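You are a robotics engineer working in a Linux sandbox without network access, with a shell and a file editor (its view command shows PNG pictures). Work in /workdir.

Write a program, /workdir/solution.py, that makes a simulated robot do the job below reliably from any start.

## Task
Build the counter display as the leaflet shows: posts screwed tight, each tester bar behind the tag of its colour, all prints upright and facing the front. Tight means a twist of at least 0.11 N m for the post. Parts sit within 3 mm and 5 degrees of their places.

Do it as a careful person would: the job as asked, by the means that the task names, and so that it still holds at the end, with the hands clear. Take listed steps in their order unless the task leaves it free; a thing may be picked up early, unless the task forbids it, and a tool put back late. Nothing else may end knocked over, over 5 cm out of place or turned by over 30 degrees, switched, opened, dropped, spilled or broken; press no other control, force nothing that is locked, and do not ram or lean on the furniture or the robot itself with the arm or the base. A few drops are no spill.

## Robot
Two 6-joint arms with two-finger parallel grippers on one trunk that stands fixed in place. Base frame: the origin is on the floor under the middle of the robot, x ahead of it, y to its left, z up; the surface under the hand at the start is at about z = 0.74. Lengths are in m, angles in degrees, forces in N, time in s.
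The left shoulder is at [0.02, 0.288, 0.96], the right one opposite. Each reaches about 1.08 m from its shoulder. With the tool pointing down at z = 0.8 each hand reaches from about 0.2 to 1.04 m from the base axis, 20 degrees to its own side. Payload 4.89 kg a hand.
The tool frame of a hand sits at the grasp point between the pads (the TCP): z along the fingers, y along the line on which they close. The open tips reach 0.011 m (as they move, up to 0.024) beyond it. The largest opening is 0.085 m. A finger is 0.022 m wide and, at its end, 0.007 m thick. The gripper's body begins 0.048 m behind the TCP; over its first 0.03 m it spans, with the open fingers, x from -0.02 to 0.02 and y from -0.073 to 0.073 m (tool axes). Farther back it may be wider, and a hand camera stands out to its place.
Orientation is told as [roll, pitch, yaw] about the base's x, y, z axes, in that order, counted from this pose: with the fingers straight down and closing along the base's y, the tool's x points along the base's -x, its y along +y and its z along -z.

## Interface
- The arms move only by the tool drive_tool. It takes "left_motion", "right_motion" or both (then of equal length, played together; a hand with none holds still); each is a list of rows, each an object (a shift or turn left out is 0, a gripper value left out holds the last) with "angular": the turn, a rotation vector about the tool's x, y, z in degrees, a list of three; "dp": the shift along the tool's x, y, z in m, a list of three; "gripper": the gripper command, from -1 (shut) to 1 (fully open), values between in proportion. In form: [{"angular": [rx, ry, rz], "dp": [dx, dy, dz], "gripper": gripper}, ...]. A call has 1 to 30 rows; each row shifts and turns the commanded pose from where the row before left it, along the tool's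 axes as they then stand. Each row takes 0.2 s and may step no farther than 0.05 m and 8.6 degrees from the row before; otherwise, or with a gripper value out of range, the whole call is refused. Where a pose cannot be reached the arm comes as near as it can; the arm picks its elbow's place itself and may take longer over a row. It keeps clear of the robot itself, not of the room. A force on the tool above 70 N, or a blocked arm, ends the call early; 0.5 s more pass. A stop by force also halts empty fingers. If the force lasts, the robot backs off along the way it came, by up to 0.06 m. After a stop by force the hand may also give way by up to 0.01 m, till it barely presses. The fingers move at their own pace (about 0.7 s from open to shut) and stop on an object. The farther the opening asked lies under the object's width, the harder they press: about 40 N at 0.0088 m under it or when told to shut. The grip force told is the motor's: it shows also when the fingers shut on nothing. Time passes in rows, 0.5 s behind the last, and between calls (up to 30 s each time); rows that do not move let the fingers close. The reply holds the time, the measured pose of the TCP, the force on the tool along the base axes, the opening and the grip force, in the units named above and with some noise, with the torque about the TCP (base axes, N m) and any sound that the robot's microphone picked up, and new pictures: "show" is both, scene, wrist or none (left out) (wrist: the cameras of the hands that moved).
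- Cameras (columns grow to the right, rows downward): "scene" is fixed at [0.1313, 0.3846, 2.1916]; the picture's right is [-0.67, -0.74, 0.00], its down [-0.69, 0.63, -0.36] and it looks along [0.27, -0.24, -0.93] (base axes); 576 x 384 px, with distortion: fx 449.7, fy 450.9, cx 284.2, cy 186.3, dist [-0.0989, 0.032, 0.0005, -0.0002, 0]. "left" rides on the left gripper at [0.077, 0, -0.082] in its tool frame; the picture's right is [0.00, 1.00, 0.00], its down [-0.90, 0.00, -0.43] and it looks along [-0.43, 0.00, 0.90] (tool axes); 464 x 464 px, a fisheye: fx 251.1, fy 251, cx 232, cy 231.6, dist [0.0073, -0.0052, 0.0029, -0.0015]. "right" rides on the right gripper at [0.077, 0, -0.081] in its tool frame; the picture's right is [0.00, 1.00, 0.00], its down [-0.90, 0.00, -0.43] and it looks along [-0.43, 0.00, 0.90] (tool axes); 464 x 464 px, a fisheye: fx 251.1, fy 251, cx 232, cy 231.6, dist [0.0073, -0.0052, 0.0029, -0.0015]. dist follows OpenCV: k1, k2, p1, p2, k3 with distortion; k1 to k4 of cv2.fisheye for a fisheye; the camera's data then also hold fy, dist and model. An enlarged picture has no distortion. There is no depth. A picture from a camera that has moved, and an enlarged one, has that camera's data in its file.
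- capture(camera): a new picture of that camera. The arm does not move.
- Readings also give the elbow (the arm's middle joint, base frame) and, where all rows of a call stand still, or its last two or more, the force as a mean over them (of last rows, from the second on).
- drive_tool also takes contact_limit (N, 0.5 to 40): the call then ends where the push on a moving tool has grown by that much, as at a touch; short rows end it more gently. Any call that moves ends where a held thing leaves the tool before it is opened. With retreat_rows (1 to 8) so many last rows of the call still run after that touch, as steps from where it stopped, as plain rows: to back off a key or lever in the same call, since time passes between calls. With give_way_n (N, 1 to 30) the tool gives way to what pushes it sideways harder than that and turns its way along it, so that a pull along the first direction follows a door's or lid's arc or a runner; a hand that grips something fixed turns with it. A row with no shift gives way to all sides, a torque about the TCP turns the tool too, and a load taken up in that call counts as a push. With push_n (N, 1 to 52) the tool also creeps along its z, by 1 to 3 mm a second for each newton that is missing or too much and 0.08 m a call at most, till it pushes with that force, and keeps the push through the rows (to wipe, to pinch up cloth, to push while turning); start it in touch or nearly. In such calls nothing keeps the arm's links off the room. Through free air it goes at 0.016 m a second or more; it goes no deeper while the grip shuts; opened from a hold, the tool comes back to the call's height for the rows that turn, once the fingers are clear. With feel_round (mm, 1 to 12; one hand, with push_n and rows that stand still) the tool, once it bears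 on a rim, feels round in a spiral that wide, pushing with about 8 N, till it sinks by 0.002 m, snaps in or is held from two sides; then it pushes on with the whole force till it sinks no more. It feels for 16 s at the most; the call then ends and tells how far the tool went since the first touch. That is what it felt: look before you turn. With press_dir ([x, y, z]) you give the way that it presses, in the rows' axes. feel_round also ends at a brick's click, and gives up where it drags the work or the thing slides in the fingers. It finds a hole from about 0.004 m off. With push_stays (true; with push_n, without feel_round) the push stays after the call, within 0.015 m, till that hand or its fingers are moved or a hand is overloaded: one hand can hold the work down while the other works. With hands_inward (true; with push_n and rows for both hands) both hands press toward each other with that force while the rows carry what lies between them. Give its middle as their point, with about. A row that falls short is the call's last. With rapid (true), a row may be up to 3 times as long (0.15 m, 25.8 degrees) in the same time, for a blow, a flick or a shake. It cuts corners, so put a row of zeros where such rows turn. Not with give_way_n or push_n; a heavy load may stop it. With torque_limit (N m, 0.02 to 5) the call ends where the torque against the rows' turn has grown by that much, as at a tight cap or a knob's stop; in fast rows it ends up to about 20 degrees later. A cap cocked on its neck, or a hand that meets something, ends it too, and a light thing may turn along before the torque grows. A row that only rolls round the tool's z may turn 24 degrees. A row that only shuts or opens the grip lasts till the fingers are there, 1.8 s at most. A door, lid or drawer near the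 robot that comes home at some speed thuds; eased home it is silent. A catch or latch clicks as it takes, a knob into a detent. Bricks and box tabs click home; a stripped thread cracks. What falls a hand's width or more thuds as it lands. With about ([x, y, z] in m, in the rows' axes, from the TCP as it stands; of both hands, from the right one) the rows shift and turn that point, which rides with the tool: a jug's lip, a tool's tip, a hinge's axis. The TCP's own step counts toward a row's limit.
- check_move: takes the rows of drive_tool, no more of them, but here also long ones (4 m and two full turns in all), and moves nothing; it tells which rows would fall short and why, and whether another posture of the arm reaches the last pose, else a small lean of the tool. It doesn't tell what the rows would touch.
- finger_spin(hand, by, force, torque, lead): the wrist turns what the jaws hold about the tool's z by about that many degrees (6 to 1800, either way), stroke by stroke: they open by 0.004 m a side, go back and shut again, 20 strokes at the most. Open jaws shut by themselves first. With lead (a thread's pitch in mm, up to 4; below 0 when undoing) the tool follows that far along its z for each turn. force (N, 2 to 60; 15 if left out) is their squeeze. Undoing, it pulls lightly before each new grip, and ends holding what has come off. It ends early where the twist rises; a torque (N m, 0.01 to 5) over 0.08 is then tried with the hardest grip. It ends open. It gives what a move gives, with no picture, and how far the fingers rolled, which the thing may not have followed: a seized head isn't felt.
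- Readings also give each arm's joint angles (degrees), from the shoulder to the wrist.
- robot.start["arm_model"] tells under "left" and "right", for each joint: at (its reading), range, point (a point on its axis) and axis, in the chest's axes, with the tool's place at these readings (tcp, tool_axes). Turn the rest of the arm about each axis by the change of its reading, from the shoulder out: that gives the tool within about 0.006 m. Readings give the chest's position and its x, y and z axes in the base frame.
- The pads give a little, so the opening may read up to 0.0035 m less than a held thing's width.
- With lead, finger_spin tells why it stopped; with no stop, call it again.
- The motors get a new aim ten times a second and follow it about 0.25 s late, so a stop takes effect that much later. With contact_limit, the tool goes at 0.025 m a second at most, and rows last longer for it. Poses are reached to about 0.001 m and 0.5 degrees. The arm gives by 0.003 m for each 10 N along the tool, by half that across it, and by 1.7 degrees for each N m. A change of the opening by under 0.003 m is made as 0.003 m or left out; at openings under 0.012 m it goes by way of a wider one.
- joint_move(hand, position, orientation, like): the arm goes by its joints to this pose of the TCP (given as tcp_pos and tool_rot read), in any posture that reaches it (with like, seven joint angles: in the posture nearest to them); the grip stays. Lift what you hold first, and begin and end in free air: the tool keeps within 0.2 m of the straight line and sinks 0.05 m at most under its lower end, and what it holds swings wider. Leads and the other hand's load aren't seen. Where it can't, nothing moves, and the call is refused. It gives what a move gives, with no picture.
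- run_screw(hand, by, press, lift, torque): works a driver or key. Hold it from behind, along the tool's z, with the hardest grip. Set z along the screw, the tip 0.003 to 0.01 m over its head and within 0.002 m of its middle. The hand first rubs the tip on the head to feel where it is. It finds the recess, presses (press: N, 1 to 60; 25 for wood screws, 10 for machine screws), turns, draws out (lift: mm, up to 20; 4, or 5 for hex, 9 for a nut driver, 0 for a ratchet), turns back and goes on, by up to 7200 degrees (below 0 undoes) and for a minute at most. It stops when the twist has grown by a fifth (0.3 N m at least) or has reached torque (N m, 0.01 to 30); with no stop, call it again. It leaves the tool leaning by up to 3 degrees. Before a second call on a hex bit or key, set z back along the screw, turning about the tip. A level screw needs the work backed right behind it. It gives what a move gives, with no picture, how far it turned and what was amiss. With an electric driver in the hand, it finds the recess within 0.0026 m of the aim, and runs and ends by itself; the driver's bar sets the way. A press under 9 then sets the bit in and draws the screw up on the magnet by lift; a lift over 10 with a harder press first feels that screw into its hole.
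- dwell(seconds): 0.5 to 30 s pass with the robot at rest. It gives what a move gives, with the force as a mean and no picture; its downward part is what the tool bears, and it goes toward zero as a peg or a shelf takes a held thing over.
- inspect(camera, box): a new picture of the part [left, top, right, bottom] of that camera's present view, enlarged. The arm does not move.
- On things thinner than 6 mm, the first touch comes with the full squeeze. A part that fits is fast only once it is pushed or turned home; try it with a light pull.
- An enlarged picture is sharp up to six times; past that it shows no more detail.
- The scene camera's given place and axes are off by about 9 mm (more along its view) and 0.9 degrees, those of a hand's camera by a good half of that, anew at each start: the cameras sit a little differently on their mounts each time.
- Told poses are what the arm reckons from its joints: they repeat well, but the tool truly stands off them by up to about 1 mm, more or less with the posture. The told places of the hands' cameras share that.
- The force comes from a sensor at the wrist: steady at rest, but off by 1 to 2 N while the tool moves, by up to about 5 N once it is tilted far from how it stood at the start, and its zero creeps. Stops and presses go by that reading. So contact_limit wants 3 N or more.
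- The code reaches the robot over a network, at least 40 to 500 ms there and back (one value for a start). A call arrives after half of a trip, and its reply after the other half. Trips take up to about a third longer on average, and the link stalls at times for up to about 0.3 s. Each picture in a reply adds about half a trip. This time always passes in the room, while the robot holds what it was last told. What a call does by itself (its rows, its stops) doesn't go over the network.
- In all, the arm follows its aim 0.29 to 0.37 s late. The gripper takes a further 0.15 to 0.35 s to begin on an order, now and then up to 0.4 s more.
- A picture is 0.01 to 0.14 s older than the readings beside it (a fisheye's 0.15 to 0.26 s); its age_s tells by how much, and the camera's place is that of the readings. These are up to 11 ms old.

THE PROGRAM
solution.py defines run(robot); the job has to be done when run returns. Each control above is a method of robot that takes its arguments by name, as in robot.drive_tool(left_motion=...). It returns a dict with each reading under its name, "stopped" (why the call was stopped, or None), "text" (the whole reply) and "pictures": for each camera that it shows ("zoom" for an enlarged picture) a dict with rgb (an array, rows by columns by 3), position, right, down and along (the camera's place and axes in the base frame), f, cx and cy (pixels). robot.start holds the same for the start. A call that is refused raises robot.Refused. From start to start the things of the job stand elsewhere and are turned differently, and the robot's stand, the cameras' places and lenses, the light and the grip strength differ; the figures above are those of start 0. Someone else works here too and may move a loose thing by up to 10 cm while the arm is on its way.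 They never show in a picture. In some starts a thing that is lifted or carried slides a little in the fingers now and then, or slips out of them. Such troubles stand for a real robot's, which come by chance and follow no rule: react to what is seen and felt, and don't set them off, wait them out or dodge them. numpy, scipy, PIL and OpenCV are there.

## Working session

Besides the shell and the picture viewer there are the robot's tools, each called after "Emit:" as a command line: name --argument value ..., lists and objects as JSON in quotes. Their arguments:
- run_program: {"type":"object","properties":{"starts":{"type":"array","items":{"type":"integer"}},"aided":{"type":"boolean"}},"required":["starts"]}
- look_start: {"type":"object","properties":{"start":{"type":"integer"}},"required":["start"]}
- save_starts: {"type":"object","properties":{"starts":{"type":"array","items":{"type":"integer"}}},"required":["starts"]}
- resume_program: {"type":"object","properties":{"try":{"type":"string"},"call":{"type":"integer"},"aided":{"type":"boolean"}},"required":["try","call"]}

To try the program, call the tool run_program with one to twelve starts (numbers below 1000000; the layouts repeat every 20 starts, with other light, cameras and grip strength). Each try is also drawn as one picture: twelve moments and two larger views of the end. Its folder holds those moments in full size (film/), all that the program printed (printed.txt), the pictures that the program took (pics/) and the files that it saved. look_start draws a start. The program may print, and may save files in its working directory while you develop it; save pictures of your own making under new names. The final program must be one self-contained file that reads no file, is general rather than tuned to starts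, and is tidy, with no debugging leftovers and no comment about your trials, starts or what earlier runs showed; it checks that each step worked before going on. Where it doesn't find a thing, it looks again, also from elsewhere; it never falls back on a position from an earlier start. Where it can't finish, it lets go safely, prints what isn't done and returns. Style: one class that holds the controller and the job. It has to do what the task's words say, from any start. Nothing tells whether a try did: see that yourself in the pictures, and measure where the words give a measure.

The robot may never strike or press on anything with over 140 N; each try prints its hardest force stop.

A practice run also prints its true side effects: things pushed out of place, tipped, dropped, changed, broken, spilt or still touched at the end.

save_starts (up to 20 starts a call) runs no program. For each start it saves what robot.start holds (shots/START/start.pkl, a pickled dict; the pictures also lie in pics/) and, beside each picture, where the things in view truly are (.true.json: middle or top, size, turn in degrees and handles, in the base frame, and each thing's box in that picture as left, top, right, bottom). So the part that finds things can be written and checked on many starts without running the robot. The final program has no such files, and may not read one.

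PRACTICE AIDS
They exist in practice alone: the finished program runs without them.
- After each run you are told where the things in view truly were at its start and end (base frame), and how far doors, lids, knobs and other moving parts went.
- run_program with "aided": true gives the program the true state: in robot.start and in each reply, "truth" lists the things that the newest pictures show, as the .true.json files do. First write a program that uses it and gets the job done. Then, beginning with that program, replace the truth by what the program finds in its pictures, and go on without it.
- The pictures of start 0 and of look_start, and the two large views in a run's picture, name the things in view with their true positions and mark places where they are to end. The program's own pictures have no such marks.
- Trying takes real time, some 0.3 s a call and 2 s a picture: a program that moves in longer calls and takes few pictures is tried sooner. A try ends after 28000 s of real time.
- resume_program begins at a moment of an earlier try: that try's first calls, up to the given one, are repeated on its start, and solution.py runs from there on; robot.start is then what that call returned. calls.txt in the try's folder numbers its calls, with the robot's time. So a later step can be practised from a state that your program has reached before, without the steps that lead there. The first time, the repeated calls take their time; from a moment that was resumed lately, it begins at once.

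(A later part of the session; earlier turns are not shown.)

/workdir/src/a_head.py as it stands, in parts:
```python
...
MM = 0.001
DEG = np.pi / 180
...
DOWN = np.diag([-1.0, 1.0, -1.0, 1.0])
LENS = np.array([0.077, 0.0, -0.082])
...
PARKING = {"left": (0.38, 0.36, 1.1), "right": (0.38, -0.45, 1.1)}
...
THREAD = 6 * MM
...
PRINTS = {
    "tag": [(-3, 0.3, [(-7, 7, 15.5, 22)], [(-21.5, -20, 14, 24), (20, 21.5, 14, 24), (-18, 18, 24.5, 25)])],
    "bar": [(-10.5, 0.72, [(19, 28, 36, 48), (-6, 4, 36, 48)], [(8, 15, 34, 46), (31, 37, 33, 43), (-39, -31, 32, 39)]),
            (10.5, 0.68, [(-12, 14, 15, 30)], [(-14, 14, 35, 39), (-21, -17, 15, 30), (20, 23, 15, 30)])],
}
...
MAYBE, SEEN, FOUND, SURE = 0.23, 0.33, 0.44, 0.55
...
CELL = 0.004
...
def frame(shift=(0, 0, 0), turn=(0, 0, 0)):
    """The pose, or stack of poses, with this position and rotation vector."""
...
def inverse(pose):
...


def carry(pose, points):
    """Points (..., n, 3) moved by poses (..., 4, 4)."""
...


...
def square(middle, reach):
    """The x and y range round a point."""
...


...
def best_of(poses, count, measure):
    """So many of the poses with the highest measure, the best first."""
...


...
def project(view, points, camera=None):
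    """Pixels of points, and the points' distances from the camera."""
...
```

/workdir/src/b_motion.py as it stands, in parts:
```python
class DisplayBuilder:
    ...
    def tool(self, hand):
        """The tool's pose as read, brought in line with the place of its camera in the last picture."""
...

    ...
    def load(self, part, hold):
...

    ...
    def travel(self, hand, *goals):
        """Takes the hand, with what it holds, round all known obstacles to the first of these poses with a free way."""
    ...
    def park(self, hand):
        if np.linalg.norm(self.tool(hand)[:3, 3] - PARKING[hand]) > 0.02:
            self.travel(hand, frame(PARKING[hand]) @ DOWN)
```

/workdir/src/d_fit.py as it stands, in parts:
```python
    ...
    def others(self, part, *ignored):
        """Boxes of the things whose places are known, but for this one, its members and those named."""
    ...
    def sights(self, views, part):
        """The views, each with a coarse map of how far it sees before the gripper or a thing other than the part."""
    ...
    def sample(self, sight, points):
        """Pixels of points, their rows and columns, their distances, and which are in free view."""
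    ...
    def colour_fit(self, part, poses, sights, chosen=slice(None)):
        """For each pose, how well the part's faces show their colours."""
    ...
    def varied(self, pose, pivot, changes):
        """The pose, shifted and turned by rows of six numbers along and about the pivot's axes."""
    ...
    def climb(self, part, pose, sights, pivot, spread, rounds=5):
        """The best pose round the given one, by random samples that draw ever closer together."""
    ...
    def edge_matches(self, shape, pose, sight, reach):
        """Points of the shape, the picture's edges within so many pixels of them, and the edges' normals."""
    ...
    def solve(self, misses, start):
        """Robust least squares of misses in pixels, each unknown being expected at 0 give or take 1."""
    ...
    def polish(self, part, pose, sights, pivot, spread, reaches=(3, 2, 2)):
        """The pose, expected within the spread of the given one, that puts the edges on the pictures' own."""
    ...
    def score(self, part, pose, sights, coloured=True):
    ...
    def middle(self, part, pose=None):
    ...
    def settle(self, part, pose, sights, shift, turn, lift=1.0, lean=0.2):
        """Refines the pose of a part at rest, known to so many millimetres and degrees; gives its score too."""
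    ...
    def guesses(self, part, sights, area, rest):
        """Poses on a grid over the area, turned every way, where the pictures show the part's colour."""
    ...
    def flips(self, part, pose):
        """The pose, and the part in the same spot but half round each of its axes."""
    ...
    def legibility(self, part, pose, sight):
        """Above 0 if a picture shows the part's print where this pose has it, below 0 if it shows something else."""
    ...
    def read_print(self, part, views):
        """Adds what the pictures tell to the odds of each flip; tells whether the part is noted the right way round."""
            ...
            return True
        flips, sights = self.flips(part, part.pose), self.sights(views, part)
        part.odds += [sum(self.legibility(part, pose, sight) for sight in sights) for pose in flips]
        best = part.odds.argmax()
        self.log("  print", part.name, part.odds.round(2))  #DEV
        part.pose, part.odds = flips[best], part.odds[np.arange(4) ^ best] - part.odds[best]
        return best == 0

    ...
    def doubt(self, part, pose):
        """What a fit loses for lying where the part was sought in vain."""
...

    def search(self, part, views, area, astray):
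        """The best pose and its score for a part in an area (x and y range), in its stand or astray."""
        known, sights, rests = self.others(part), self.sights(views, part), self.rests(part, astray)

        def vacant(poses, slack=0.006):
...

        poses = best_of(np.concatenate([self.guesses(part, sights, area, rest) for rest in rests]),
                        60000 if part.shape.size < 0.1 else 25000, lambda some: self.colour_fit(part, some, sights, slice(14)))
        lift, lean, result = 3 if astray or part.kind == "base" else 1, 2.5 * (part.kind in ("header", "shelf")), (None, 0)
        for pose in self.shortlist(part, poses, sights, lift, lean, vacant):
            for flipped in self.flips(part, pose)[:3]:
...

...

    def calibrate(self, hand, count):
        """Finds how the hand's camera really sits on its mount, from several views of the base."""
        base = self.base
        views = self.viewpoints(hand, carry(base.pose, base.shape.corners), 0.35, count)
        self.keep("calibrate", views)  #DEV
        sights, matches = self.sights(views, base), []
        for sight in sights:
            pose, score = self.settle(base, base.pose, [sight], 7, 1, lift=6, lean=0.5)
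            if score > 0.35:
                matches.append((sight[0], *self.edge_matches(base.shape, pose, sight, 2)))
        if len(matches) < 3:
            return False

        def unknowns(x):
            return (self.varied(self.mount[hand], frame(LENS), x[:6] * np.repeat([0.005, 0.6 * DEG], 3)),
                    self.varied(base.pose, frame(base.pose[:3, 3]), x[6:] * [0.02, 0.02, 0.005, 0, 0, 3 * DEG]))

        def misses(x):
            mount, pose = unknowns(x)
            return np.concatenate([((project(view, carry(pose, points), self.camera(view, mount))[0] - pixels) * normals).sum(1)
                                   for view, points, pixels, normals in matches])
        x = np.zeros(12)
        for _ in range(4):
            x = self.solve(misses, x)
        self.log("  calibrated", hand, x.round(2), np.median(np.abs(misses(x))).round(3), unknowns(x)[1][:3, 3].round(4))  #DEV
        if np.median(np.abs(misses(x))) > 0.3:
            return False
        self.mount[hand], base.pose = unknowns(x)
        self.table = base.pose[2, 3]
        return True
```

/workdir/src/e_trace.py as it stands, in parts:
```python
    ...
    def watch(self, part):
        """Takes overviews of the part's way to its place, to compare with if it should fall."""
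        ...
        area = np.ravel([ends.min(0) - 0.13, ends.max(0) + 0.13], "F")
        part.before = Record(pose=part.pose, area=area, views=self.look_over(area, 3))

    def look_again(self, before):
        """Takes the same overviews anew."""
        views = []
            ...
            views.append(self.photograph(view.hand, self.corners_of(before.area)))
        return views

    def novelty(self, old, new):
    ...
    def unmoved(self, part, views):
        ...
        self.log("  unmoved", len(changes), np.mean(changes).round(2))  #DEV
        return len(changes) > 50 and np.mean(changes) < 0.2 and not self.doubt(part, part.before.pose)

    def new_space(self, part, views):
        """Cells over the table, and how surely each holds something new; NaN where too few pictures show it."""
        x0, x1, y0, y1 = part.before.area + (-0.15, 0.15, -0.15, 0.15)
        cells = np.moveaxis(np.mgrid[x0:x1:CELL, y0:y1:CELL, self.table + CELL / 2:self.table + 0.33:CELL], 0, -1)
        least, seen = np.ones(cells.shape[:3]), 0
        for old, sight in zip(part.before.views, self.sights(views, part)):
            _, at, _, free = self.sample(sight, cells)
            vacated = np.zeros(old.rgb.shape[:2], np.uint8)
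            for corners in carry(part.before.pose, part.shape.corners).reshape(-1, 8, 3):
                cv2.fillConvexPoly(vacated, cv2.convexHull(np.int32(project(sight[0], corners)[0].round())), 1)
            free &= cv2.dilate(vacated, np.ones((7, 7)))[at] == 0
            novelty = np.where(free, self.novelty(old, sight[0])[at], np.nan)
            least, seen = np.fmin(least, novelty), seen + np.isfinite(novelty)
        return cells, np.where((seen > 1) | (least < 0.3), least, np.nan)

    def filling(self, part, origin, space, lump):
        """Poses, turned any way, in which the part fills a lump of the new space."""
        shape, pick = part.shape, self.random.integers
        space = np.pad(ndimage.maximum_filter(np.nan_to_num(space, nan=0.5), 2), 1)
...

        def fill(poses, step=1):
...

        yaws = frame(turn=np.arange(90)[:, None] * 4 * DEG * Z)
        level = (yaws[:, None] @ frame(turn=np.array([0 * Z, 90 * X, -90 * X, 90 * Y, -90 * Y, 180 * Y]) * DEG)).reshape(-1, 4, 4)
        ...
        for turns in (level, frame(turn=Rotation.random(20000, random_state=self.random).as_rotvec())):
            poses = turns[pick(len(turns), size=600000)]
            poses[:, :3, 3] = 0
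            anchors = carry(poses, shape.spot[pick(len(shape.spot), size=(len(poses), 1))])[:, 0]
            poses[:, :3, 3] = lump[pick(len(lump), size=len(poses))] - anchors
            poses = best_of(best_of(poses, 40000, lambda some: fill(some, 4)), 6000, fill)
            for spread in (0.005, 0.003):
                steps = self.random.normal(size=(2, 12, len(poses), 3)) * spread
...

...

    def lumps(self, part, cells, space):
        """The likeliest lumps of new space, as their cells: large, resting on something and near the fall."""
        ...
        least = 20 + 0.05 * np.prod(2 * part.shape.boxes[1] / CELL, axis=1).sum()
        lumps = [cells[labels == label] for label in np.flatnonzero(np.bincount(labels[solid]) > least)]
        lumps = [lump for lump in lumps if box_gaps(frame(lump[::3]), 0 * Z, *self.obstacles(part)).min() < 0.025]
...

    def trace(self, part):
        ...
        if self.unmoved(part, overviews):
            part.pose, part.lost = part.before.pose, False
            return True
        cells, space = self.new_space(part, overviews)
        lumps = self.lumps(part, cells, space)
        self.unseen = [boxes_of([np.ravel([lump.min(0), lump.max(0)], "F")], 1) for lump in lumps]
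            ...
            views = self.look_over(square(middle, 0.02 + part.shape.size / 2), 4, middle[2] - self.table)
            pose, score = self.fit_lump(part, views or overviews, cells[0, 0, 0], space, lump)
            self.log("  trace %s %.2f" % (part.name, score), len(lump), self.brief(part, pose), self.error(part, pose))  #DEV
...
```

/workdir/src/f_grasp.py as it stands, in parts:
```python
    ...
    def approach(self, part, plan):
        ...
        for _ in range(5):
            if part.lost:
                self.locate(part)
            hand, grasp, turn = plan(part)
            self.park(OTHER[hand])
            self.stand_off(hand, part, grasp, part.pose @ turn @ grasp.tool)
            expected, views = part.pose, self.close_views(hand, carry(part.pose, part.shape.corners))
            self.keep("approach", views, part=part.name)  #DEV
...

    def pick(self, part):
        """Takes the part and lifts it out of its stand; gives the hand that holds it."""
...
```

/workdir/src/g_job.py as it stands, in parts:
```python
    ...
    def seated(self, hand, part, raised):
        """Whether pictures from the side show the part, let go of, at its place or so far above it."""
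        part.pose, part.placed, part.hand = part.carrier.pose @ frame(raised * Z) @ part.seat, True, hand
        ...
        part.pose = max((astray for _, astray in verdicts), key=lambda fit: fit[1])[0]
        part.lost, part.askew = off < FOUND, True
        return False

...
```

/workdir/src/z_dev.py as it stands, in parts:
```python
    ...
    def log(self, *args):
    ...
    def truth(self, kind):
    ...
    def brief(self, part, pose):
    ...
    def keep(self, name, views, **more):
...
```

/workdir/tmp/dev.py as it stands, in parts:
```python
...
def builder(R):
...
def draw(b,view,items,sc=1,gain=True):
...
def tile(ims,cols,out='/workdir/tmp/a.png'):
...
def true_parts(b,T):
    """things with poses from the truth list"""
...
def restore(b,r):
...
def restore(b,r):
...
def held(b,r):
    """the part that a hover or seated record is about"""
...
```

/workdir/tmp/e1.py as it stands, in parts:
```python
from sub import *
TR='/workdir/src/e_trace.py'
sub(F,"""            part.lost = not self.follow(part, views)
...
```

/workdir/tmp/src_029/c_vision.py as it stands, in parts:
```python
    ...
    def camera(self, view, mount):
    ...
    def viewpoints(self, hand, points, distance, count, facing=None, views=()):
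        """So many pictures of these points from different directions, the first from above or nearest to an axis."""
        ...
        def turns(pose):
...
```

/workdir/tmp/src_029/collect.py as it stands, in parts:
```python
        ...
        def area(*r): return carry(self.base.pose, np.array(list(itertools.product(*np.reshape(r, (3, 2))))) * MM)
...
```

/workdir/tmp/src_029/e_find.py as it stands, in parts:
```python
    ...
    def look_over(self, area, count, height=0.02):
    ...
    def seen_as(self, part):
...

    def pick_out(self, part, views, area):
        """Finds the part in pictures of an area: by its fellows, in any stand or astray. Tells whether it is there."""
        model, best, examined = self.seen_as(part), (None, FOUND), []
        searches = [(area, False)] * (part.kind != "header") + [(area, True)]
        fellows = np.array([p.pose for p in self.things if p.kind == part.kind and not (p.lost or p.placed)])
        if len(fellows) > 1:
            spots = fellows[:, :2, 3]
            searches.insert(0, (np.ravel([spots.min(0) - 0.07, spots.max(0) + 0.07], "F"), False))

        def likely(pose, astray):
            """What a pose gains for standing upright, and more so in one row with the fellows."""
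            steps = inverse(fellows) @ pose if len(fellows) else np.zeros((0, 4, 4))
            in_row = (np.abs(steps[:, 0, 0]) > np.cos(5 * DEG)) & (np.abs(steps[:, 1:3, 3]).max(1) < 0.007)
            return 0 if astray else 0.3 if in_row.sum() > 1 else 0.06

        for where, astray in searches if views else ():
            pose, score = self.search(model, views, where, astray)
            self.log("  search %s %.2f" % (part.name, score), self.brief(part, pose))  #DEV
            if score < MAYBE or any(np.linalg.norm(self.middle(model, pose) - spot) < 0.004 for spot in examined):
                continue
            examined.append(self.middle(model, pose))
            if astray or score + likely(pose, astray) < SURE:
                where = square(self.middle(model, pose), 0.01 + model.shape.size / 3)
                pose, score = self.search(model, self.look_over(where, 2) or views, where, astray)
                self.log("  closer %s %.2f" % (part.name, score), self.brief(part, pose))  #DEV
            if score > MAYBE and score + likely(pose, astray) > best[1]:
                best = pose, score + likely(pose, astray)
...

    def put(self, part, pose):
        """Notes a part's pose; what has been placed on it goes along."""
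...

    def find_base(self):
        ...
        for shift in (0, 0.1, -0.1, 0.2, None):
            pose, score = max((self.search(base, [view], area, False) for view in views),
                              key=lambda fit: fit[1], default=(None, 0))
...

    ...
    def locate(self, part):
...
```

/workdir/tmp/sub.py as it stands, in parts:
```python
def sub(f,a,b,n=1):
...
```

View /workdir/tmp/a.png

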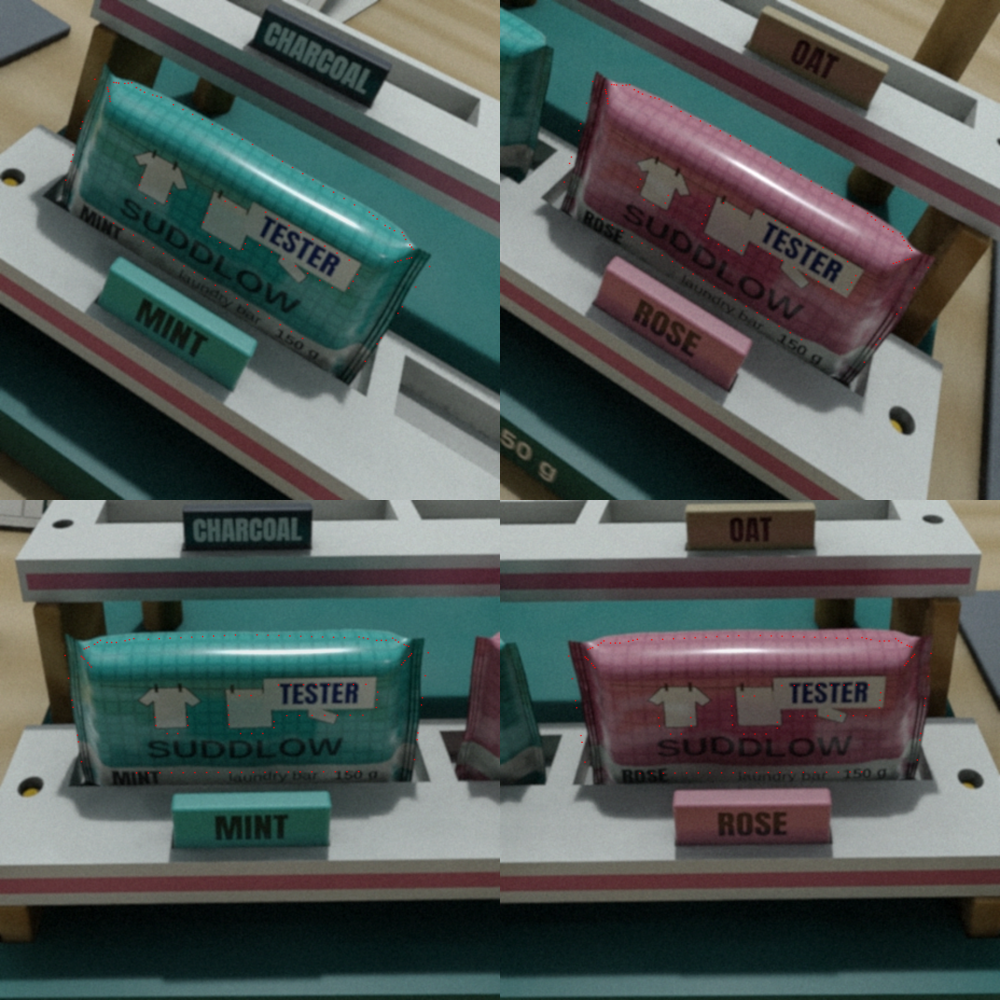

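```bash
cd /workdir/tmp; ls ../runs | awk -F_ '{print $1}' | uniq -c | tail -12; du -sh ../runs; df -h /workdir | tail -1; cat > mkcal.py <<'E'
from dev import *
import pickle
out=[]
for run in sorted(os.listdir('/workdir/runs')):
    if int(run[:3])<25 or not os.path.exists(f'/workdir/runs/{run}/keep.pkl'): continue
    R=[]
    with open(f'/workdir/runs/{run}/keep.pkl','rb') as f:
        while 1:
            try: r=pickle.load(f)
            except Exception: break
            if r['clock']>500 or r['name']=='approach': break
            R.append(r)
    if any(r['name']=='calibrate' for r in R):
        pickle.dump(R,open(f'/workdir/tmp/early/{run}.pkl','wb')); out.append(run)
print(out)
E
mkdir -p early; python mkcal.py; du -sh early
```

```text
      1 019
      3 020
      6 021
      1 022
     10 023
      1 024
      1 025
      6 026
     12 027
      2 028
      2 029
      8 030
8.6G	../runs
/dev/vda        252G   11G   72G  13% /
['026_start67', '026_start70', '026_start72', '026_start73', '026_start74', '026_start75', '027_start80', '027_start82', '027_start84', '027_start85', '027_start86', '027_start88', '027_start89', '027_start91', '027_start96', '027_start97', '027_start98', '027_start99', '028_start101', '028_start106', '029_start112', '029_start113', '030_start121', '030_start123', '030_start127', '030_start130', '030_start132', '030_start133', '030_start134', '030_start135']
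451M	early
```

```bash
cd /workdir/tmp; cat sub.py; cp -r ../src src_030; python - <<'E'
from sub import *
s=open(D).read()
i=s.index("    def calibrate(self")
s=s[:i]+'''    def calibrate(self, hand, count):
        """Finds how the hand's camera really sits on its mount, from several views of the base. Tells whether they agree."""
        base, pivot, matches = self.base, frame(self.base.pose[:3, 3]), []
        views = self.viewpoints(hand, carry(base.pose, base.shape.corners), 0.35, count)
        self.keep("calibrate", views)  #DEV
        for sight in self.sights(views, base):
            fits = [self.climb(base, base.pose, [sight], pivot, np.repeat([shift * MM, 0.7 * DEG], 3), 6) for shift in (4, 8, 8, 12)]
            fits = [self.polish(base, fit, [sight], pivot, np.repeat([0.004, 1.5 * DEG], 3)) for fit in fits]
            scores = [self.score(base, fit, [sight]) for fit in fits]
            self.log("   view", np.round(scores, 2))  #DEV
            if max(scores) > FOUND:
                matches.append((sight[0], *self.edge_matches(base.shape, fits[np.argmax(scores)], sight, 2)))
        if len(matches) < 3:
            return False

        def unknowns(x):
            """The camera's mount, the base's pose, and how far the tool stood off its told pose in each view."""
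            errors = x[12:].reshape(-1, 6)
            return (self.varied(self.mount[hand], frame(LENS), x[:6] * np.repeat([0.005, 0.6 * DEG], 3)),
                    self.varied(base.pose, pivot, x[6:12] * [0.02, 0.02, 0.005, 0, 0, 3 * DEG]),
                    frame(errors[:, :3] * 0.4 * MM, errors[:, 3:] * 0.05 * DEG))

        def misses(x):
            mount, pose, errors = unknowns(x)
            return np.concatenate([((project(view, carry(pose, points), self.camera(view, error @ mount))[0] - pixels) * normals).sum(1)
                                   for error, (view, points, pixels, normals) in zip(errors, matches)])
        x = np.zeros(12 + 6 * len(matches))
        for _ in range(4):
            x = self.solve(misses, x)
        self.log("  calibrated", hand, x[:12].round(2), np.median(np.abs(misses(x))).round(3), np.abs(x[12:]).max().round(1), unknowns(x)[1][:3, 3].round(4))  #DEV
        if np.median(np.abs(misses(x))) > 0.3 or np.abs(x[12:]).max() > 5:
            return False
        self.mount[hand], base.pose, _ = unknowns(x)
        self.table = base.pose[2, 3]
        return True
'''
open(D,'w').write(s)
E
cat > t65.py <<'E'
from dev import *
runs=sorted(glob.glob('early/*.pkl'))[int(sys.argv[1])::2]
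for f in runs:
    R=pickle.load(open(f,'rb')); b=builder(R); C=[r for r in R if r['name']=='calibrate']
    restore(b,C[0]); b.mount={h:np.eye(4) for h in b.mount}; L=[]
    b.log=lambda *a:L.append(a)
    for h in ('left','right'):
        rs=[r for r in C if r['views'][0]['hand']==h]
        if not rs: continue
        r=rs[0]; V=views(b,r); b.viewpoints=lambda *a:V; t=time.time(); ok=b.calibrate(h,4)
        T=[t for t in r['truth'] if t['name']=='display base']
        e=(b.middle(b.base)-T[0]['centre'])*1000 if T else None
        c=L[-1]
        print(f[6:-4],h[0],ok,'%.0fs'%(time.time()-t),e,'yaw %.2f'%np.degrees(np.arctan2(b.base.pose[1,0],b.base.pose[0,0])),*([c[2][:6],c[3],c[4]] if c[0]=='  calibrated' else []),np.array([max(l[1]) for l in L if l[0]=='   view']),sum(sum(l[1]<max(l[1])-0.06) for l in L if l[0]=='   view'),flush=True); L.clear()
E
(OMP_NUM_THREADS=1 python t65.py 0 > o0.txt 2>&1 &  OMP_NUM_THREADS=1 python t65.py 1 > o1.txt 2>&1; wait); cat o0.txt o1.txt | sed 's/  */ /g'
```

```text
def sub(f,a,b,n=1):
    s=open(f).read(); assert s.count(a)>=1,(f,a); assert n==0 or s.count(a)==n,(f,a,s.count(a)); open(f,'w').write(s.replace(a,b))
A,B,C,D,E_,F,G,Z=['/workdir/src/'+x for x in ('a_head.py','b_motion.py','c_vision.py','d_fit.py','e_find.py','f_grasp.py','g_job.py','z_dev.py')]
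026_start67 l True 4s [-1.24 0.35 -0.5 ] yaw -0.05 [ 0.06 0.14 -0.76 0.6 -0.12 -0.36] 0.1 0.6 [0.78 0.77 0.76 0.78] 0
026_start67 r True 4s [-0.48 0.01 0.98] yaw 0.12 [ 0.82 -0.42 -1.15 -0.68 -0.27 0.66] 0.129 0.5 [0.78 0.78 0.78 0.74] 0
026_start72 l True 4s [-1.24 0.74 -0.35] yaw -0.01 [-0.96 -0.81 -0.15 -0.44 0.88 0.5 ] 0.099 0.9 [0.76 0.77 0.76 0.76] 0
026_start72 r True 4s [ 0.67 -0.85 0.37] yaw -0.02 [ 1.58 -0.51 -1.67 -0.2 -0.82 -0.05] 0.193 0.7 [0.76 0.68 0.76 0.64] 0
026_start74 l True 4s [-0.1 1.23 0.26] yaw -0.11 [ 0.15 0.08 -0.6 0.61 -0.25 -0.19] 0.143 0.9 [0.77 0.76 0.76 0.81] 0
026_start74 r True 4s [-0.61 1.16 0.83] yaw 0.25 [ 0.07 0.02 -0.63 -1.83 -1.25 0.37] 0.118 0.9 [0.77 0.77 0.76 0.75] 0
027_start80 l True 4s [ 0.63 1.38 -0.93] yaw -0.03 [ 0.92 -0.74 -0.6 -0.09 -0.23 -0.77] 0.123 0.7 [0.75 0.72 0.74 0.77] 0
027_start80 r True 4s [-0.01 1.36 0.19] yaw 0.13 [ 0.83 0.2 -1.96 0.58 0.43 0.09] 0.131 0.4 [0.75 0.74 0.74 0.77] 0
027_start84 l True 4s [0.56 0.77 0.37] yaw 0.11 [ 1.52 0.63 1.66 -0.44 -0.3 0.19] 0.176 0.5 [0.7 0.72 0.71 0.75] 0
027_start84 r True 4s [0.28 0.26 0.54] yaw -0.15 [-0.35 0.06 1.21 0.56 0.41 -1.32] 0.203 0.8 [0.72 0.72 0.75 0.73] 0
027_start86 l True 4s [ 0.77 1.39 -0.29] yaw -0.21 [ 0.39 -0.89 0.84 1.07 0.2 -0.22] 0.124 0.8 [0.77 0.8 0.74 0.77] 0
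027_start86 r True 4s [ 0.74 -0.14 0.85] yaw -0.09 [-0.69 0.09 1.11 -0.62 0.08 0.49] 0.143 0.5 [0.78 0.76 0.74 0.76] 0
027_start89 l True 4s [ 0.1 -0.87 -0.16] yaw -0.20 [-0. 0.26 1.17 0.55 -0.28 -0.7 ] 0.101 1.0 [0.76 0.76 0.74 0.79] 0
027_start89 r True 4s [0.15 0.14 0.83] yaw -0.05 [-1.32 0.37 -0.29 1.29 0.68 -0.5 ] 0.174 1.1 [0.73 0.73 0.78 0.74] 0
027_start96 l True 4s [ 1.23 -0.15 -0.66] yaw -0.16 [-0.54 -0.3 -1.15 -0.07 0.52 -0.08] 0.132 0.3 [0.73 0.76 0.76 0.72] 0
027_start96 r True 4s [ 0.19 -0.35 0.28] yaw 0.15 [-0.25 0.85 -0.91 0.74 -0.48 -0.36] 0.163 0.8 [0.75 0.74 0.74 0.73] 0
027_start98 l True 4s [-0.2 0.41 -0.4 ] yaw -0.15 [ 0.32 -0.14 -1.22 0.8 0.92 0.17] 0.127 0.6 [0.71 0.73 0.76 0.75] 0
027_start98 r True 4s [-0.64 -0.68 1.4 ] yaw 0.08 [-1.14 -1.51 1.39 -0.4 0.48 -0.16] 0.115 0.9 [0.72 0.7 0.73 0.74] 0
028_start101 l True 4s [ 0.41 1.27 -0.86] yaw -0.22 [ 0.48 -1.1 0.41 0.04 -0.49 0.62] 0.15 0.6 [0.73 0.72 0.73 0.76] 0
028_start101 r True 4s [-0.18 0.09 0.37] yaw 0.08 [ 1.9 0.48 -1.93 0.06 -0.71 0.25] 0.113 0.7 [0.76 0.74 0.73 0.76] 0
029_start112 l True 4s [ 0.38 -0.75 -0.43] yaw -0.11 [ 1.08 0.5 -1.18 -0.26 0.09 -0.13] 0.15 0.7 [0.73 0.73 0.74 0.72] 0
029_start112 r True 4s [-0.05 -0.56 0.33] yaw -0.08 [ 0.75 -0.13 -0.51 -0.2 0.43 -0.48] 0.131 0.7 [0.73 0.72 0.76 0.68] 0
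030_start121 l True 4s [-0.52 1.7 -0.54] yaw -0.05 [-0.3 0.14 -1.08 0.65 0.33 0.54] 0.145 0.7 [0.76 0.73 0.7 0.76] 2
030_start121 r True 4s [-0.85 0.81 0.62] yaw 0.17 [-2.35 -0.07 1.8 0.37 0.27 0.35] 0.156 1.1 [0.76 0.77 0.75 0.76] 0
030_start127 l True 4s [ 0.23 1.7 -0.6 ] yaw -0.06 [ 0.56 0.14 -1.9 -0.87 -0.62 -0.58] 0.158 1.4 [0.71 0.73 0.7 0.71] 0
030_start127 r True 4s [0.09 1.77 0.91] yaw -0.08 [-1.13 -0.38 -0.21 -0.59 0.47 -0.48] 0.15 1.1 [0.71 0.76 0.74 0.7 ] 0
030_start132 l True 4s [ 0.46 0.24 -0.98] yaw -0.02 [ 0.56 0.01 -1.97 -0.31 -0.75 -0.46] 0.11 0.7 [0.77 0.76 0.77 0.74] 0
030_start132 r True 4s [0.01 0.93 0.45] yaw 0.20 [ 0.15 0.12 -1.13 -1.3 0. -0.51] 0.11 0.7 [0.76 0.75 0.76 0.78] 0
030_start134 l True 4s [ 0.5 0.63 -0.56] yaw -0.10 [-0.78 -0.88 -0.63 -0.23 -0.46 -0.08] 0.118 0.4 [0.77 0.78 0.75 0.82] 0
030_start134 r True 4s [-0.16 -0.35 0.98] yaw 0.28 [-0.39 -0.75 0.95 -0.66 -0.91 0.36] 0.118 0.8 [0.78 0.78 0.78 0.77] 0
026_start70 l True 3s [-0.15 1.23 0.13] yaw 0.32 [-0.07 -0.1 0.11 -0.64 0.26 -0.33] 0.112 1.4 [0.75 0.73 0.74 0.77] 0
026_start70 r True 4s [-0.05 1.53 0.39] yaw 0.04 [ 0.28 0.24 -1.45 -0.89 1.16 0.62] 0.224 0.8 [0.72 0.7 0.71 0.7 ] 0
026_start73 l True 4s [ 1.03 1.01 -1.02] yaw 0.19 [ 0.66 -0.82 -1.8 0.82 -0.11 0.2 ] 0.095 0.5 [0.76 0.76 0.76 0.74] 1
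026_start73 r True 4s [1.11 1.38 0.2 ] yaw 0.00 [ 0.9 -0.66 -2.23 0.18 0.08 -0.52] 0.156 0.4 [0.74 0.74 0.77 0.77] 0
026_start75 l True 4s [ 1.24 1.38 -0.13] yaw 0.26 [-0.37 0.27 0.79 -0.33 0.69 -0.35] 0.186 1.0 [0.74 0.68 0.7 0.75] 0
026_start75 r True 4s [-0.06 1.19 0.55] yaw 0.25 [ 1.11 -0.29 -0.92 0.69 0.61 1.13] 0.232 0.6 [0.72 0.68 0.76 0.73] 0
027_start82 l True 4s [ 1.46 -0.55 -0.06] yaw 0.12 [ 0.6 0.05 0.08 -0.14 -0.63 0.11] 0.127 0.7 [0.74 0.74 0.75 0.73] 0
027_start82 r True 4s [1.08 0.4 1.61] yaw -0.01 [-0.65 0.02 2.23 -0.25 0.4 -0.06] 0.151 0.6 [0.79 0.76 0.74 0.79] 0
027_start85 l True 4s [1.1 1.15 0.37] yaw -0.10 [ 0.68 -0.04 0.23 -0.13 0.41 -0.09] 0.11 0.6 [0.72 0.74 0.72 0.74] 0
027_start85 r True 4s [1.06 0.59 0.77] yaw -0.12 [ 0.56 -0.7 -0.64 -1. -0.49 -0.32] 0.181 0.7 [0.68 0.67 0.74 0.71] 0
027_start88 l True 4s [0.48 2.42 0.03] yaw 0.08 [ 0.71 -0.57 0.19 0.53 0.22 -0.01] 0.126 0.6 [0.76 0.75 0.73 0.81] 0
027_start88 r True 4s [-1.27 1.62 1.66] yaw 0.01 [-0.22 -0.03 -0.19 0.5 -0.08 -0.45] 0.12 1.0 [0.77 0.75 0.76 0.77] 0
027_start91 l True 4s [ 0.92 0.13 -0.19] yaw 0.01 [-0.05 -0.27 0.54 0.35 0.41 1.06] 0.17 0.8 [0.75 0.73 0.73 0.77] 0
027_start91 r True 4s [0.5 0.93 0.97] yaw 0.08 [-0.14 0.59 0.71 -0.36 0.47 0.44] 0.131 0.2 [0.76 0.76 0.72 0.78] 0
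027_start97 l True 4s [ 1.5 1.28 -0.22] yaw 0.12 [ 0.14 1.54 0.36 -0.35 -0.25 0.14] 0.121 0.4 [0.79 0.79 0.8 0.74] 2
027_start97 r True 4s [0.34 0.53 1.54] yaw 0.03 [0.23 0.9 0.03 0.58 0.12 0.3 ] 0.174 2.3 [0.76 0.75 0.72 0.79] 0
027_start99 l True 4s [-0.14 -0.53 0.38] yaw -0.13 [-0.41 0.07 1.37 0.45 0.14 -0.31] 0.101 0.4 [0.75 0.74 0.73 0.78] 1
027_start99 r True 4s [0.23 0.51 1.18] yaw 0.20 [ 0.41 0.88 -0.61 -0.08 0.42 -0.18] 0.103 0.6 [0.77 0.77 0.75 0.77] 0
028_start106 l True 4s [ 0.55 1.21 -0.43] yaw -0.09 [ 1.22 -1.37 -0.92 0.04 -0.9 0.4 ] 0.139 1.1 [0.75 0.75 0.7 0.74] 0
028_start106 r True 4s [-0.08 0.76 0.58] yaw 0.04 [ 0.29 0.65 -0.23 -0.1 -0.24 0.03] 0.133 0.7 [0.74 0.76 0.71 0.72] 0
029_start113 l True 3s [ 0.48 0.15 -0.97] yaw -0.04 [-1.04 -1.13 0.85 -0.36 0.3 0.13] 0.177 0.7 [0.75 0.74 0.75 0.71] 0
029_start113 r True 4s [ 0.24 -0.55 1.34] yaw 0.02 [ 0.03 -0.33 0.1 1.01 0.09 -0.69] 0.126 0.8 [0.78 0.78 0.77 0.8 ] 0
030_start123 l True 4s [1.02 0.83 0.21] yaw 0.27 [ 0.55 -0.28 0.05 0.2 -0.28 0.49] 0.13 0.7 [0.76 0.74 0.73 0.79] 0
030_start123 r True 4s [0.86 0.43 0.25] yaw 0.13 [ 0.14 0.06 0.12 0.64 0.25 -0.37] 0.191 0.8 [0.69 0.7 0.75 0.73] 0
030_start130 l True 4s [ 1.07 1.43 -0.23] yaw 0.21 [ 0.67 -0.25 -0.85 -0.04 -0.78 0.04] 0.133 1.0 [0.77 0.78 0.76 0.83] 0
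030_start130 r True 4s [0.46 1.12 0.39] yaw -0.18 [ 0.84 -0.29 -2.05 -0. -0.36 0.32] 0.158 0.8 [0.76 0.72 0.77 0.79] 0
030_start133 l True 4s [1. 0.75 0.24] yaw 0.06 [-0.1 -0.02 0.78 -0.58 -0.1 -0.76] 0.137 1.0 [0.78 0.77 0.77 0.76] 0
030_start133 r True 4s [1.75 0.97 0.56] yaw 0.00 [-1.22 -0.05 0.11 -0.76 0.17 1.08] 0.237 0.7 [0.71 0.72 0.74 0.75] 0
030_start135 l True 4s [ 0.96 0.33 -0.01] yaw 0.01 [-0.04 0.44 -0.48 -0.4 -0.57 -0.24] 0.088 0.6 [0.79 0.77 0.78 0.8 ] 0
030_start135 r True 4s [0.67 0.5 0.4 ] yaw 0.04 [-0.82 -0.01 0.45 0.11 -0.42 -0.23] 0.178 0.7 [0.74 0.73 0.78 0.74] 0
```

```bash
cd /workdir/tmp; python - <<'E'
from sub import *
sub(D,"np.median(np.abs(misses(x))) > 0.3 or","np.median(np.abs(misses(x))) > 0.45 or")
sub(D,'''            self.log("   view", np.round(scores, 2))  #DEV\n''','')
E
cat > t66.py <<'E'
from dev import *
ims=[]
for run in ('030_start127','030_start123'):
    R=pickle.load(open(f'early/{run}.pkl','rb')); b=builder(R)
    O=[r for r in R if r['name']=='over']
    r=[r for r in O if abs(r['area'][1]-r['area'][0]-.33)<.002 and abs(r['area'][3]-r['area'][2]-.33)<.002][0]
    restore(b,r); b.wood=r['wood']; V=views(b,r)
    P=[p for p in true_parts(b,r['truth']) if p.kind=='tag']
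    for p in P:
        s=b.sights(V,p); f,sc=b.settle(p,p.pose,s,3,1); print(run,p.name,'%.2f'%sc,np.array(b.terms).ravel())
    for v in V:
        im=draw(b,v,[],1); ims.append(im)
tile(ims,3)
E
python t66.py
```

```text
030_start127 charcoal tag 0.24 [0.42 0.34 0.42 0.49]
030_start127 rose tag 0.54 [0.68 0.51 0.99 0.48]
030_start127 oat tag 0.50 [0.64 0.48 0.96 0.47]
030_start127 mint tag 0.57 [0.67 0.63 1.   0.44]
030_start123 charcoal tag 0.31 [0.46 0.52 0.44 0.5 ]
030_start123 rose tag 0.53 [0.66 0.52 0.99 0.49]
030_start123 oat tag 0.49 [0.64 0.46 0.92 0.49]
030_start123 mint tag 0.48 [0.58 0.58 0.99 0.47]
```

View /workdir/tmp/a.png

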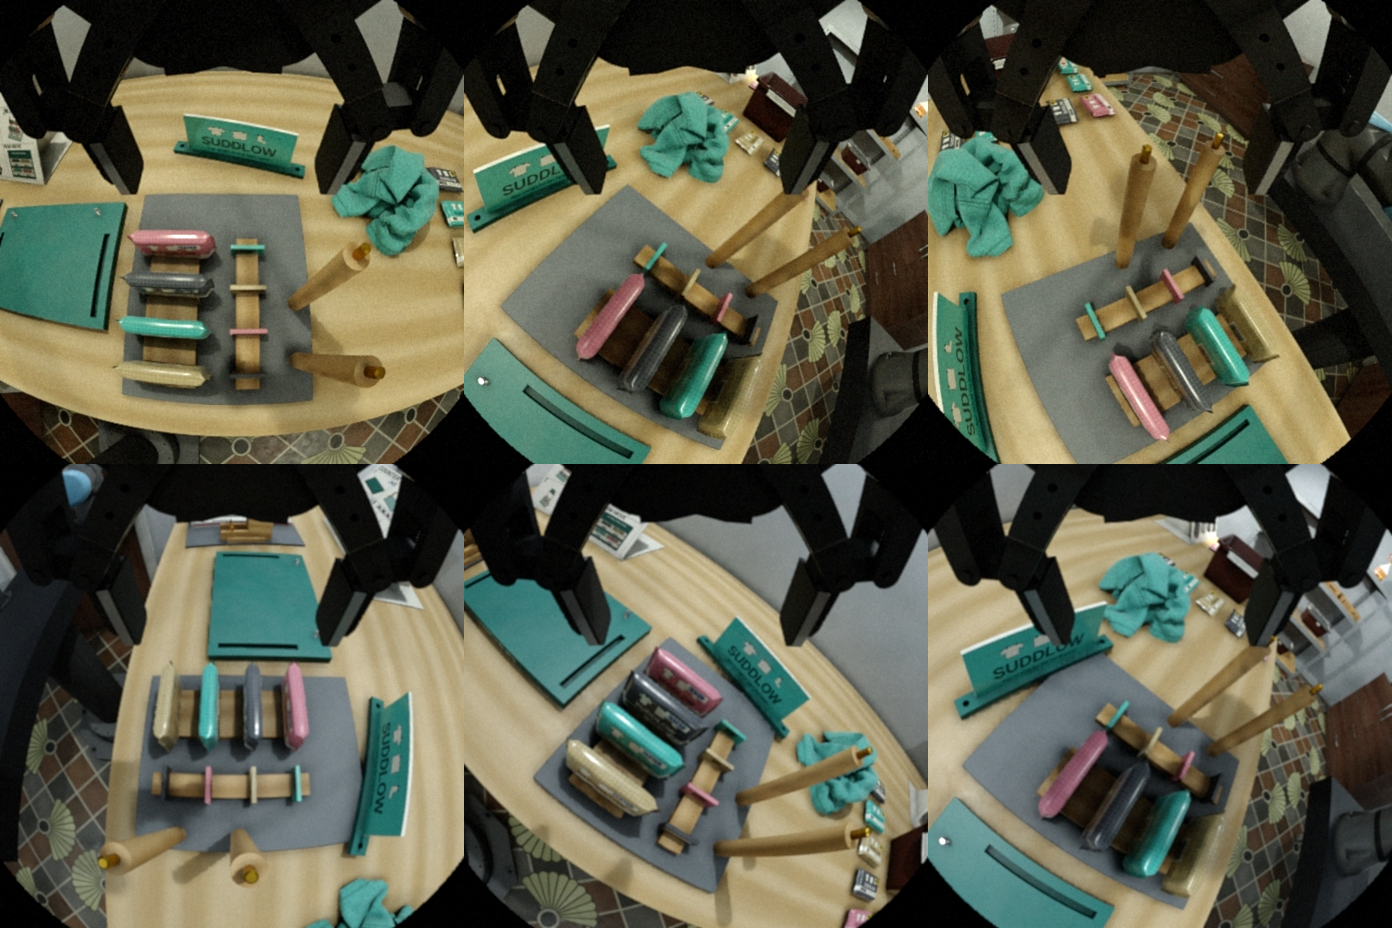

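```bash
cd /workdir/tmp; python - <<'E'
from sub import *
T='/workdir/src/e_trace.py'
# row search
sub(D,'''    def search(self, part, views, area, astray):
        """The best pose and its score for a part in an area (x and y range), in its stand or astray."""
        known, sights, rests = self.others(part), self.sights(views, part), self.rests(part, astray)
''','''    def row(self, part):
        """Poses along the row in which the part's fellows stand face to face; none if they don't."""
        fellows = np.reshape([p.pose for p in self.things if p.kind == part.kind and not (p.lost or p.placed)], (-1, 4, 4))
        steps = inverse(fellows)[:, None] @ fellows
        in_line = (np.abs(steps[..., 0, 0]) > np.cos(5 * DEG)) & (np.abs(steps[..., 1:3, 3]).max(-1) < 0.007)
        return (fellows[in_line.sum(1) > 1, None] @ frame(np.arange(-0.12, 0.12, 0.002)[:, None] * X)).reshape(-1, 4, 4)

    def search(self, part, views, area, way):
        """The best pose and its score for a part in an area (x and y range): in a "row", in a "stand" or "astray"."""
        known, sights, rests = self.others(part), self.sights(views, part), self.rests(part, way == "astray")
''')
sub(D,'''        poses = best_of(np.concatenate([self.guesses(part, sights, area, rest) for rest in rests]),
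                        60000 if part.shape.size < 0.1 else 25000, lambda some: self.colour_fit(part, some, sights, slice(14)))
        lift, lean, result = 3 if astray or part.kind == "base" else 1, 2.5 * (part.kind in ("header", "shelf")), (None, 0)
''','''        poses = self.row(part) if way == "row" else np.concatenate([self.guesses(part, sights, area, rest) for rest in rests])
        poses = best_of(poses, 60000 if part.shape.size < 0.1 else 25000, lambda some: self.colour_fit(part, some, sights, slice(14)))
        lift, lean, result = 3 if way == "astray" or part.kind == "base" else 1, 2.5 * (part.kind in ("header", "shelf")), (None, 0)
''')
s=open(E_).read(); i=s.index("    def pick_out("); j=s.index("    def put(self")
s=s[:i]+'''    def pick_out(self, part, views, area):
        """Finds the part in pictures of an area: by its fellows, in any stand or astray. Tells whether it is there."""
        model, best, examined = self.seen_as(part), None, []
        for way, bonus in (("row", 0.3), ("stand", 0.06), ("astray", 0)) if views else ():
            if (way, part.kind) == ("stand", "header") or best and best.worth > SURE:
                continue
            (pose, score), closer = self.search(model, views, area, way), views
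            if way != "row" or score: self.log("  search %s %s %.2f" % (part.name, way, score), self.brief(part, pose))  #DEV
            if score + bonus / 3 < MAYBE or any(np.linalg.norm(self.middle(model, pose) - spot) < 0.004 for spot in examined):
                continue
            examined.append(self.middle(model, pose))
            if way == "astray" or score + bonus < SURE:
                where = square(self.middle(model, pose), 0.01 + model.shape.size / 3)
                closer = self.look_over(where, 2) or views
                pose, score = self.search(model, closer, where, way)
                self.log("  closer %s %.2f" % (part.name, score), self.brief(part, pose))  #DEV
            if score > MAYBE and score + bonus > (best.worth if best else FOUND):
                best = Record(pose=pose, worth=score + bonus, views=closer, upright=pose[2, 2] > 0.9)
        if best:
            self.put(part, best.pose @ frame(turn=np.pi * Z * (part.kind in PRINTS and best.pose[0, 0] < 0)))
            part.lost, part.before, part.odds = False, None, np.array([0, -0.6, -1, -1]) * best.upright
            if not best.upright:
                self.read_print(part, best.views)
        return not part.lost

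'''+s[j:]
open(E_,'w').write(s)
sub(E_,"self.search(base, [view], area, False)",'self.search(base, [view], area, "stand")')
# watch in approach
sub(F,'''                self.locate(part)
            hand, grasp, turn = plan(part)''','''                self.locate(part)
            if not part.before:
                self.watch(part)
            hand, grasp, turn = plan(part)''')
sub(F,'''        if part.lost:
            self.locate(part)
        if not part.before:
            self.watch(part)
        try:
''','''        try:
''')
sub(T,'''        part.before = Record(pose=part.pose, area=area, views=self.look_over(area, 3))
''','''        part.before = Record(pose=part.pose, area=area, views=self.look_over(area, 3))
        for view in part.before.views:
            del view.edge_distance, view.rgb
''')
sub(T," and np.mean(changes) < 0.2 and not self.doubt(part, part.before.pose)"," and np.mean(changes) < 0.2")
sub(T,'''            part.pose, part.lost = part.before.pose, False
            return True
''','''            part.pose, part.lost = part.before.pose, self.doubt(part, part.before.pose) > 0
            return not part.lost
''')
s=open(T).read(); i=s.index("    def new_space("); j=s.index("    def filling(")
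s=s[:i]+'''    def new_space(self, part, views):
        """The first of a block of cells over the table, and how surely each holds something new; NaN where unseen."""
        low, high = part.before.area[::2] - 0.15, part.before.area[1::2] + 0.15
        origin, counts = np.append(low, self.table + CELL / 2), np.int32(np.append(high - low, 0.33) / CELL)
        layer = origin + CELL * np.moveaxis(np.indices((1, *counts[1:])), 0, -1)[0]
        least, seen = np.ones(counts, np.float32), np.zeros(counts, np.uint8)
        for old, sight in zip(part.before.views, self.sights(views, part)):
            vacated = np.zeros(old.hues.shape[:2], np.uint8)
            for corners in carry(part.before.pose, part.shape.corners).reshape(-1, 8, 3):
                cv2.fillConvexPoly(vacated, cv2.convexHull(np.int32(project(sight[0], corners)[0].round())), 1)
            image = np.where(cv2.dilate(vacated, np.ones((7, 7))), np.nan, self.novelty(old, sight[0]))
            for i in range(counts[0]):
                _, at, _, free = self.sample(sight, layer + i * CELL * X)
                novelty = np.where(free, image[at], np.nan)
                least[i], seen[i] = np.fmin(least[i], novelty), seen[i] + np.isfinite(novelty)
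        return origin, np.where((seen > 1) | (least < 0.3), least, np.nan)

'''+s[j:]
open(T,'w').write(s)
sub(T,'''        yaws = frame(turn''','''        def scatter(turns):
            poses = turns[pick(len(turns), size=100000)]
            anchors = carry(poses, shape.spot[pick(len(shape.spot), size=(len(poses), 1))])[:, 0]
            poses[:, :3, 3] = lump[pick(len(lump), size=len(poses))] - anchors
            return best_of(poses, 7000, lambda some: fill(some, 4))

        yaws = frame(turn''')
sub(T,'''            poses = turns[pick(len(turns), size=600000)]
            poses[:, :3, 3] = 0
            anchors = carry(poses, shape.spot[pick(len(shape.spot), size=(len(poses), 1))])[:, 0]
            poses[:, :3, 3] = lump[pick(len(lump), size=len(poses))] - anchors
            poses = best_of(best_of(poses, 40000, lambda some: fill(some, 4)), 6000, fill)
''','''            poses = best_of(np.concatenate([scatter(turns) for _ in range(6)]), 6000, fill)
''')
sub(T,"def lumps(self, part, cells, space):","def lumps(self, part, origin, space):")
sub(T,"[cells[labels == label] for","[origin + CELL * np.argwhere(labels == label) for")
sub(T,'''        cells, space = self.new_space(part, overviews)
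        lumps = self.lumps(part, cells, space)''','''        origin, space = self.new_space(part, overviews)
        lumps = self.lumps(part, origin, space)''')
sub(T,"cells[0, 0, 0], space","origin, space")
# parking with a load
sub(B,'''        if np.linalg.norm(self.tool(hand)[:3, 3] - PARKING[hand]) > 0.02:
            self.travel(hand, frame(PARKING[hand]) @ DOWN)''','''        """Takes the hand out of the other's way; one that holds something stays over the table."""
        spots = np.array([PARKING[hand]])
        if self.held[hand]:
            spots = spots * (0, 1, 1) + [(self.base.pose[0, 3] + x, 0, z) for x in (-0.05, 0.08) for z in (0, 0.08)]
        if np.linalg.norm(self.tool(hand)[:3, 3] - spots, axis=1).min() > 0.02:
            self.travel(hand, *frame(spots) @ DOWN)''')
E
grep -n "read_print\|def seated\|self.seated" ../src/*.py
```

```text
../src/d_fit.py:241:    def read_print(self, part, views):
../src/e_find.py:51:                self.read_print(part, best.views)
../src/e_trace.py:135:            self.read_print(part, best[2])
../src/g_job.py:95:    def seated(self, hand, part, raised):
../src/g_job.py:108:                return self.read_print(part, views)
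../src/g_job.py:133:        if not (self.seated(hand, post, 0) and tight):
../src/g_job.py:152:            if not self.seated(hand, part, THREAD * (part.kind == "post")):
../src/g_job.py:166:                part.placed = self.seated(part.hand, part, 0)
```

```bash
cd /workdir/tmp; python - <<'E'
from sub import *
sub(D,'''        flips, sights = self.flips(part, part.pose), self.sights(views, part)
        part.odds += [sum(self.legibility(part, pose, sight) for sight in sights) for pose in flips]
        best = part.odds.argmax()
''','''        for sight in self.sights(views, part):
            fit = self.settle(part, part.pose, [sight], 1, 1, 1, 1)[0]
            part.odds += [self.legibility(part, pose, sight) for pose in self.flips(part, fit)]
        best = part.odds.argmax()
''')
sub(D,"part.pose, part.odds = flips[best],","part.pose, part.odds = self.flips(part, part.pose)[best],")
sub(G,'''"""Whether pictures from the side show the part, let go of, at its place or so far above it."""''','''"""Pictures from the side that show the part, let go of, at its place or so far above it; none if it isn't there."""''')
sub(G,"return self.read_print(part, views)\n","return views\n")
sub(G,'''        part.lost, part.askew = off < FOUND, True
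        return False''','''        part.lost, part.askew = off < FOUND, True
        return []''')
sub(G,'''            if not self.seated(hand, part, THREAD * (part.kind == "post")):
''','''            views = self.seated(hand, part, THREAD * (part.kind == "post"))
            if not (views and self.read_print(part, views)):
''')
sub(G,"part.placed = self.seated(part.hand, part, 0)","part.placed = bool(self.seated(part.hand, part, 0))")
E
cat > t67.py <<'E'
from dev import *
import resource
runs=sorted(glob.glob('early/*.pkl'))[int(sys.argv[1])::2]
for f in runs:
    R=pickle.load(open(f,'rb')); b=builder(R); L=[]
    b.log=lambda *a:L.append(a[0].replace('search','').replace('  ',''))
    O=[r for r in R if r['name']=='over']
    r=[r for r in O if abs(r['area'][1]-r['area'][0]-.33)<.002 and abs(r['area'][3]-r['area'][2]-.33)<.002]
    if not r: continue
    r=r[0]; restore(b,r); b.wood=r['wood']; V=views(b,r); b.robot.truth=r['truth']
    b.look_over=lambda *a:(L.append('LOOK'),[])[1]
    P={p.name:p for p in true_parts(b,r['truth'])}; out=[]; t=time.time()
    for p in sorted([p for p in b.things if p.kind in ('post','bar','tag')],key=lambda p:-p.shape.size):
        L.clear(); ok=b.pick_out(p,V,r['area'])
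        if p.kind!='post':
            e=np.linalg.norm(b.middle(p)-P[p.name].truth['centre'])*1000 if ok and p.name in P else -1
            if len(L)>1 or not 0<e<5.5 : out.append('%s: %.0f %s'%(p.name,e,[l.replace(p.name,'') for l in L]))
    print(f[6:-4],'%.0fs'%(time.time()-t),*out,flush=True)
print(resource.getrusage(0).ru_maxrss/1e3)
E
(OMP_NUM_THREADS=1 python t67.py 0 > o0.txt 2>&1 &  OMP_NUM_THREADS=1 python t67.py 1 > o1.txt 2>&1; wait); cat o0.txt o1.txt | sed 's/  */ /g'
```

```text
Still running in the background as job /tmp/bash_jobs.1000/60aaab750aeb (pid 9339).
```

```bash
cd /workdir/tmp; cat o0.txt o1.txt | sed 's/  */ /g'; ps aux --sort=-%cpu | head -5
```

```text
026_start67 97s
026_start72 147s mint tag: 3 [' stand 0.46', 'LOOK', 'closer 0.46', ' astray 0.46']
026_start74 94s
027_start80 99s
027_start84 146s mint tag: 2 [' stand 0.47', 'LOOK', 'closer 0.47', ' astray 0.51', 'LOOK', 'closer 0.51']
027_start86 92s
027_start89 105s
027_start96 106s
026_start70 96s
026_start73 103s
026_start75 118s mint tag: 4 [' stand 0.47', 'LOOK', 'closer 0.48', ' astray 0.47']
027_start82 100s
027_start85 103s
027_start88 102s charcoal bar: 6 [' row 0.43']
027_start91 97s
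027_start97 103s
027_start99 95s
USER       PID %CPU %MEM    VSZ   RSS TTY      STAT START   TIME COMMAND
root      8684  0.5  0.0      0     0 ?        I    19:24   0:24 [kdamond.0]
```

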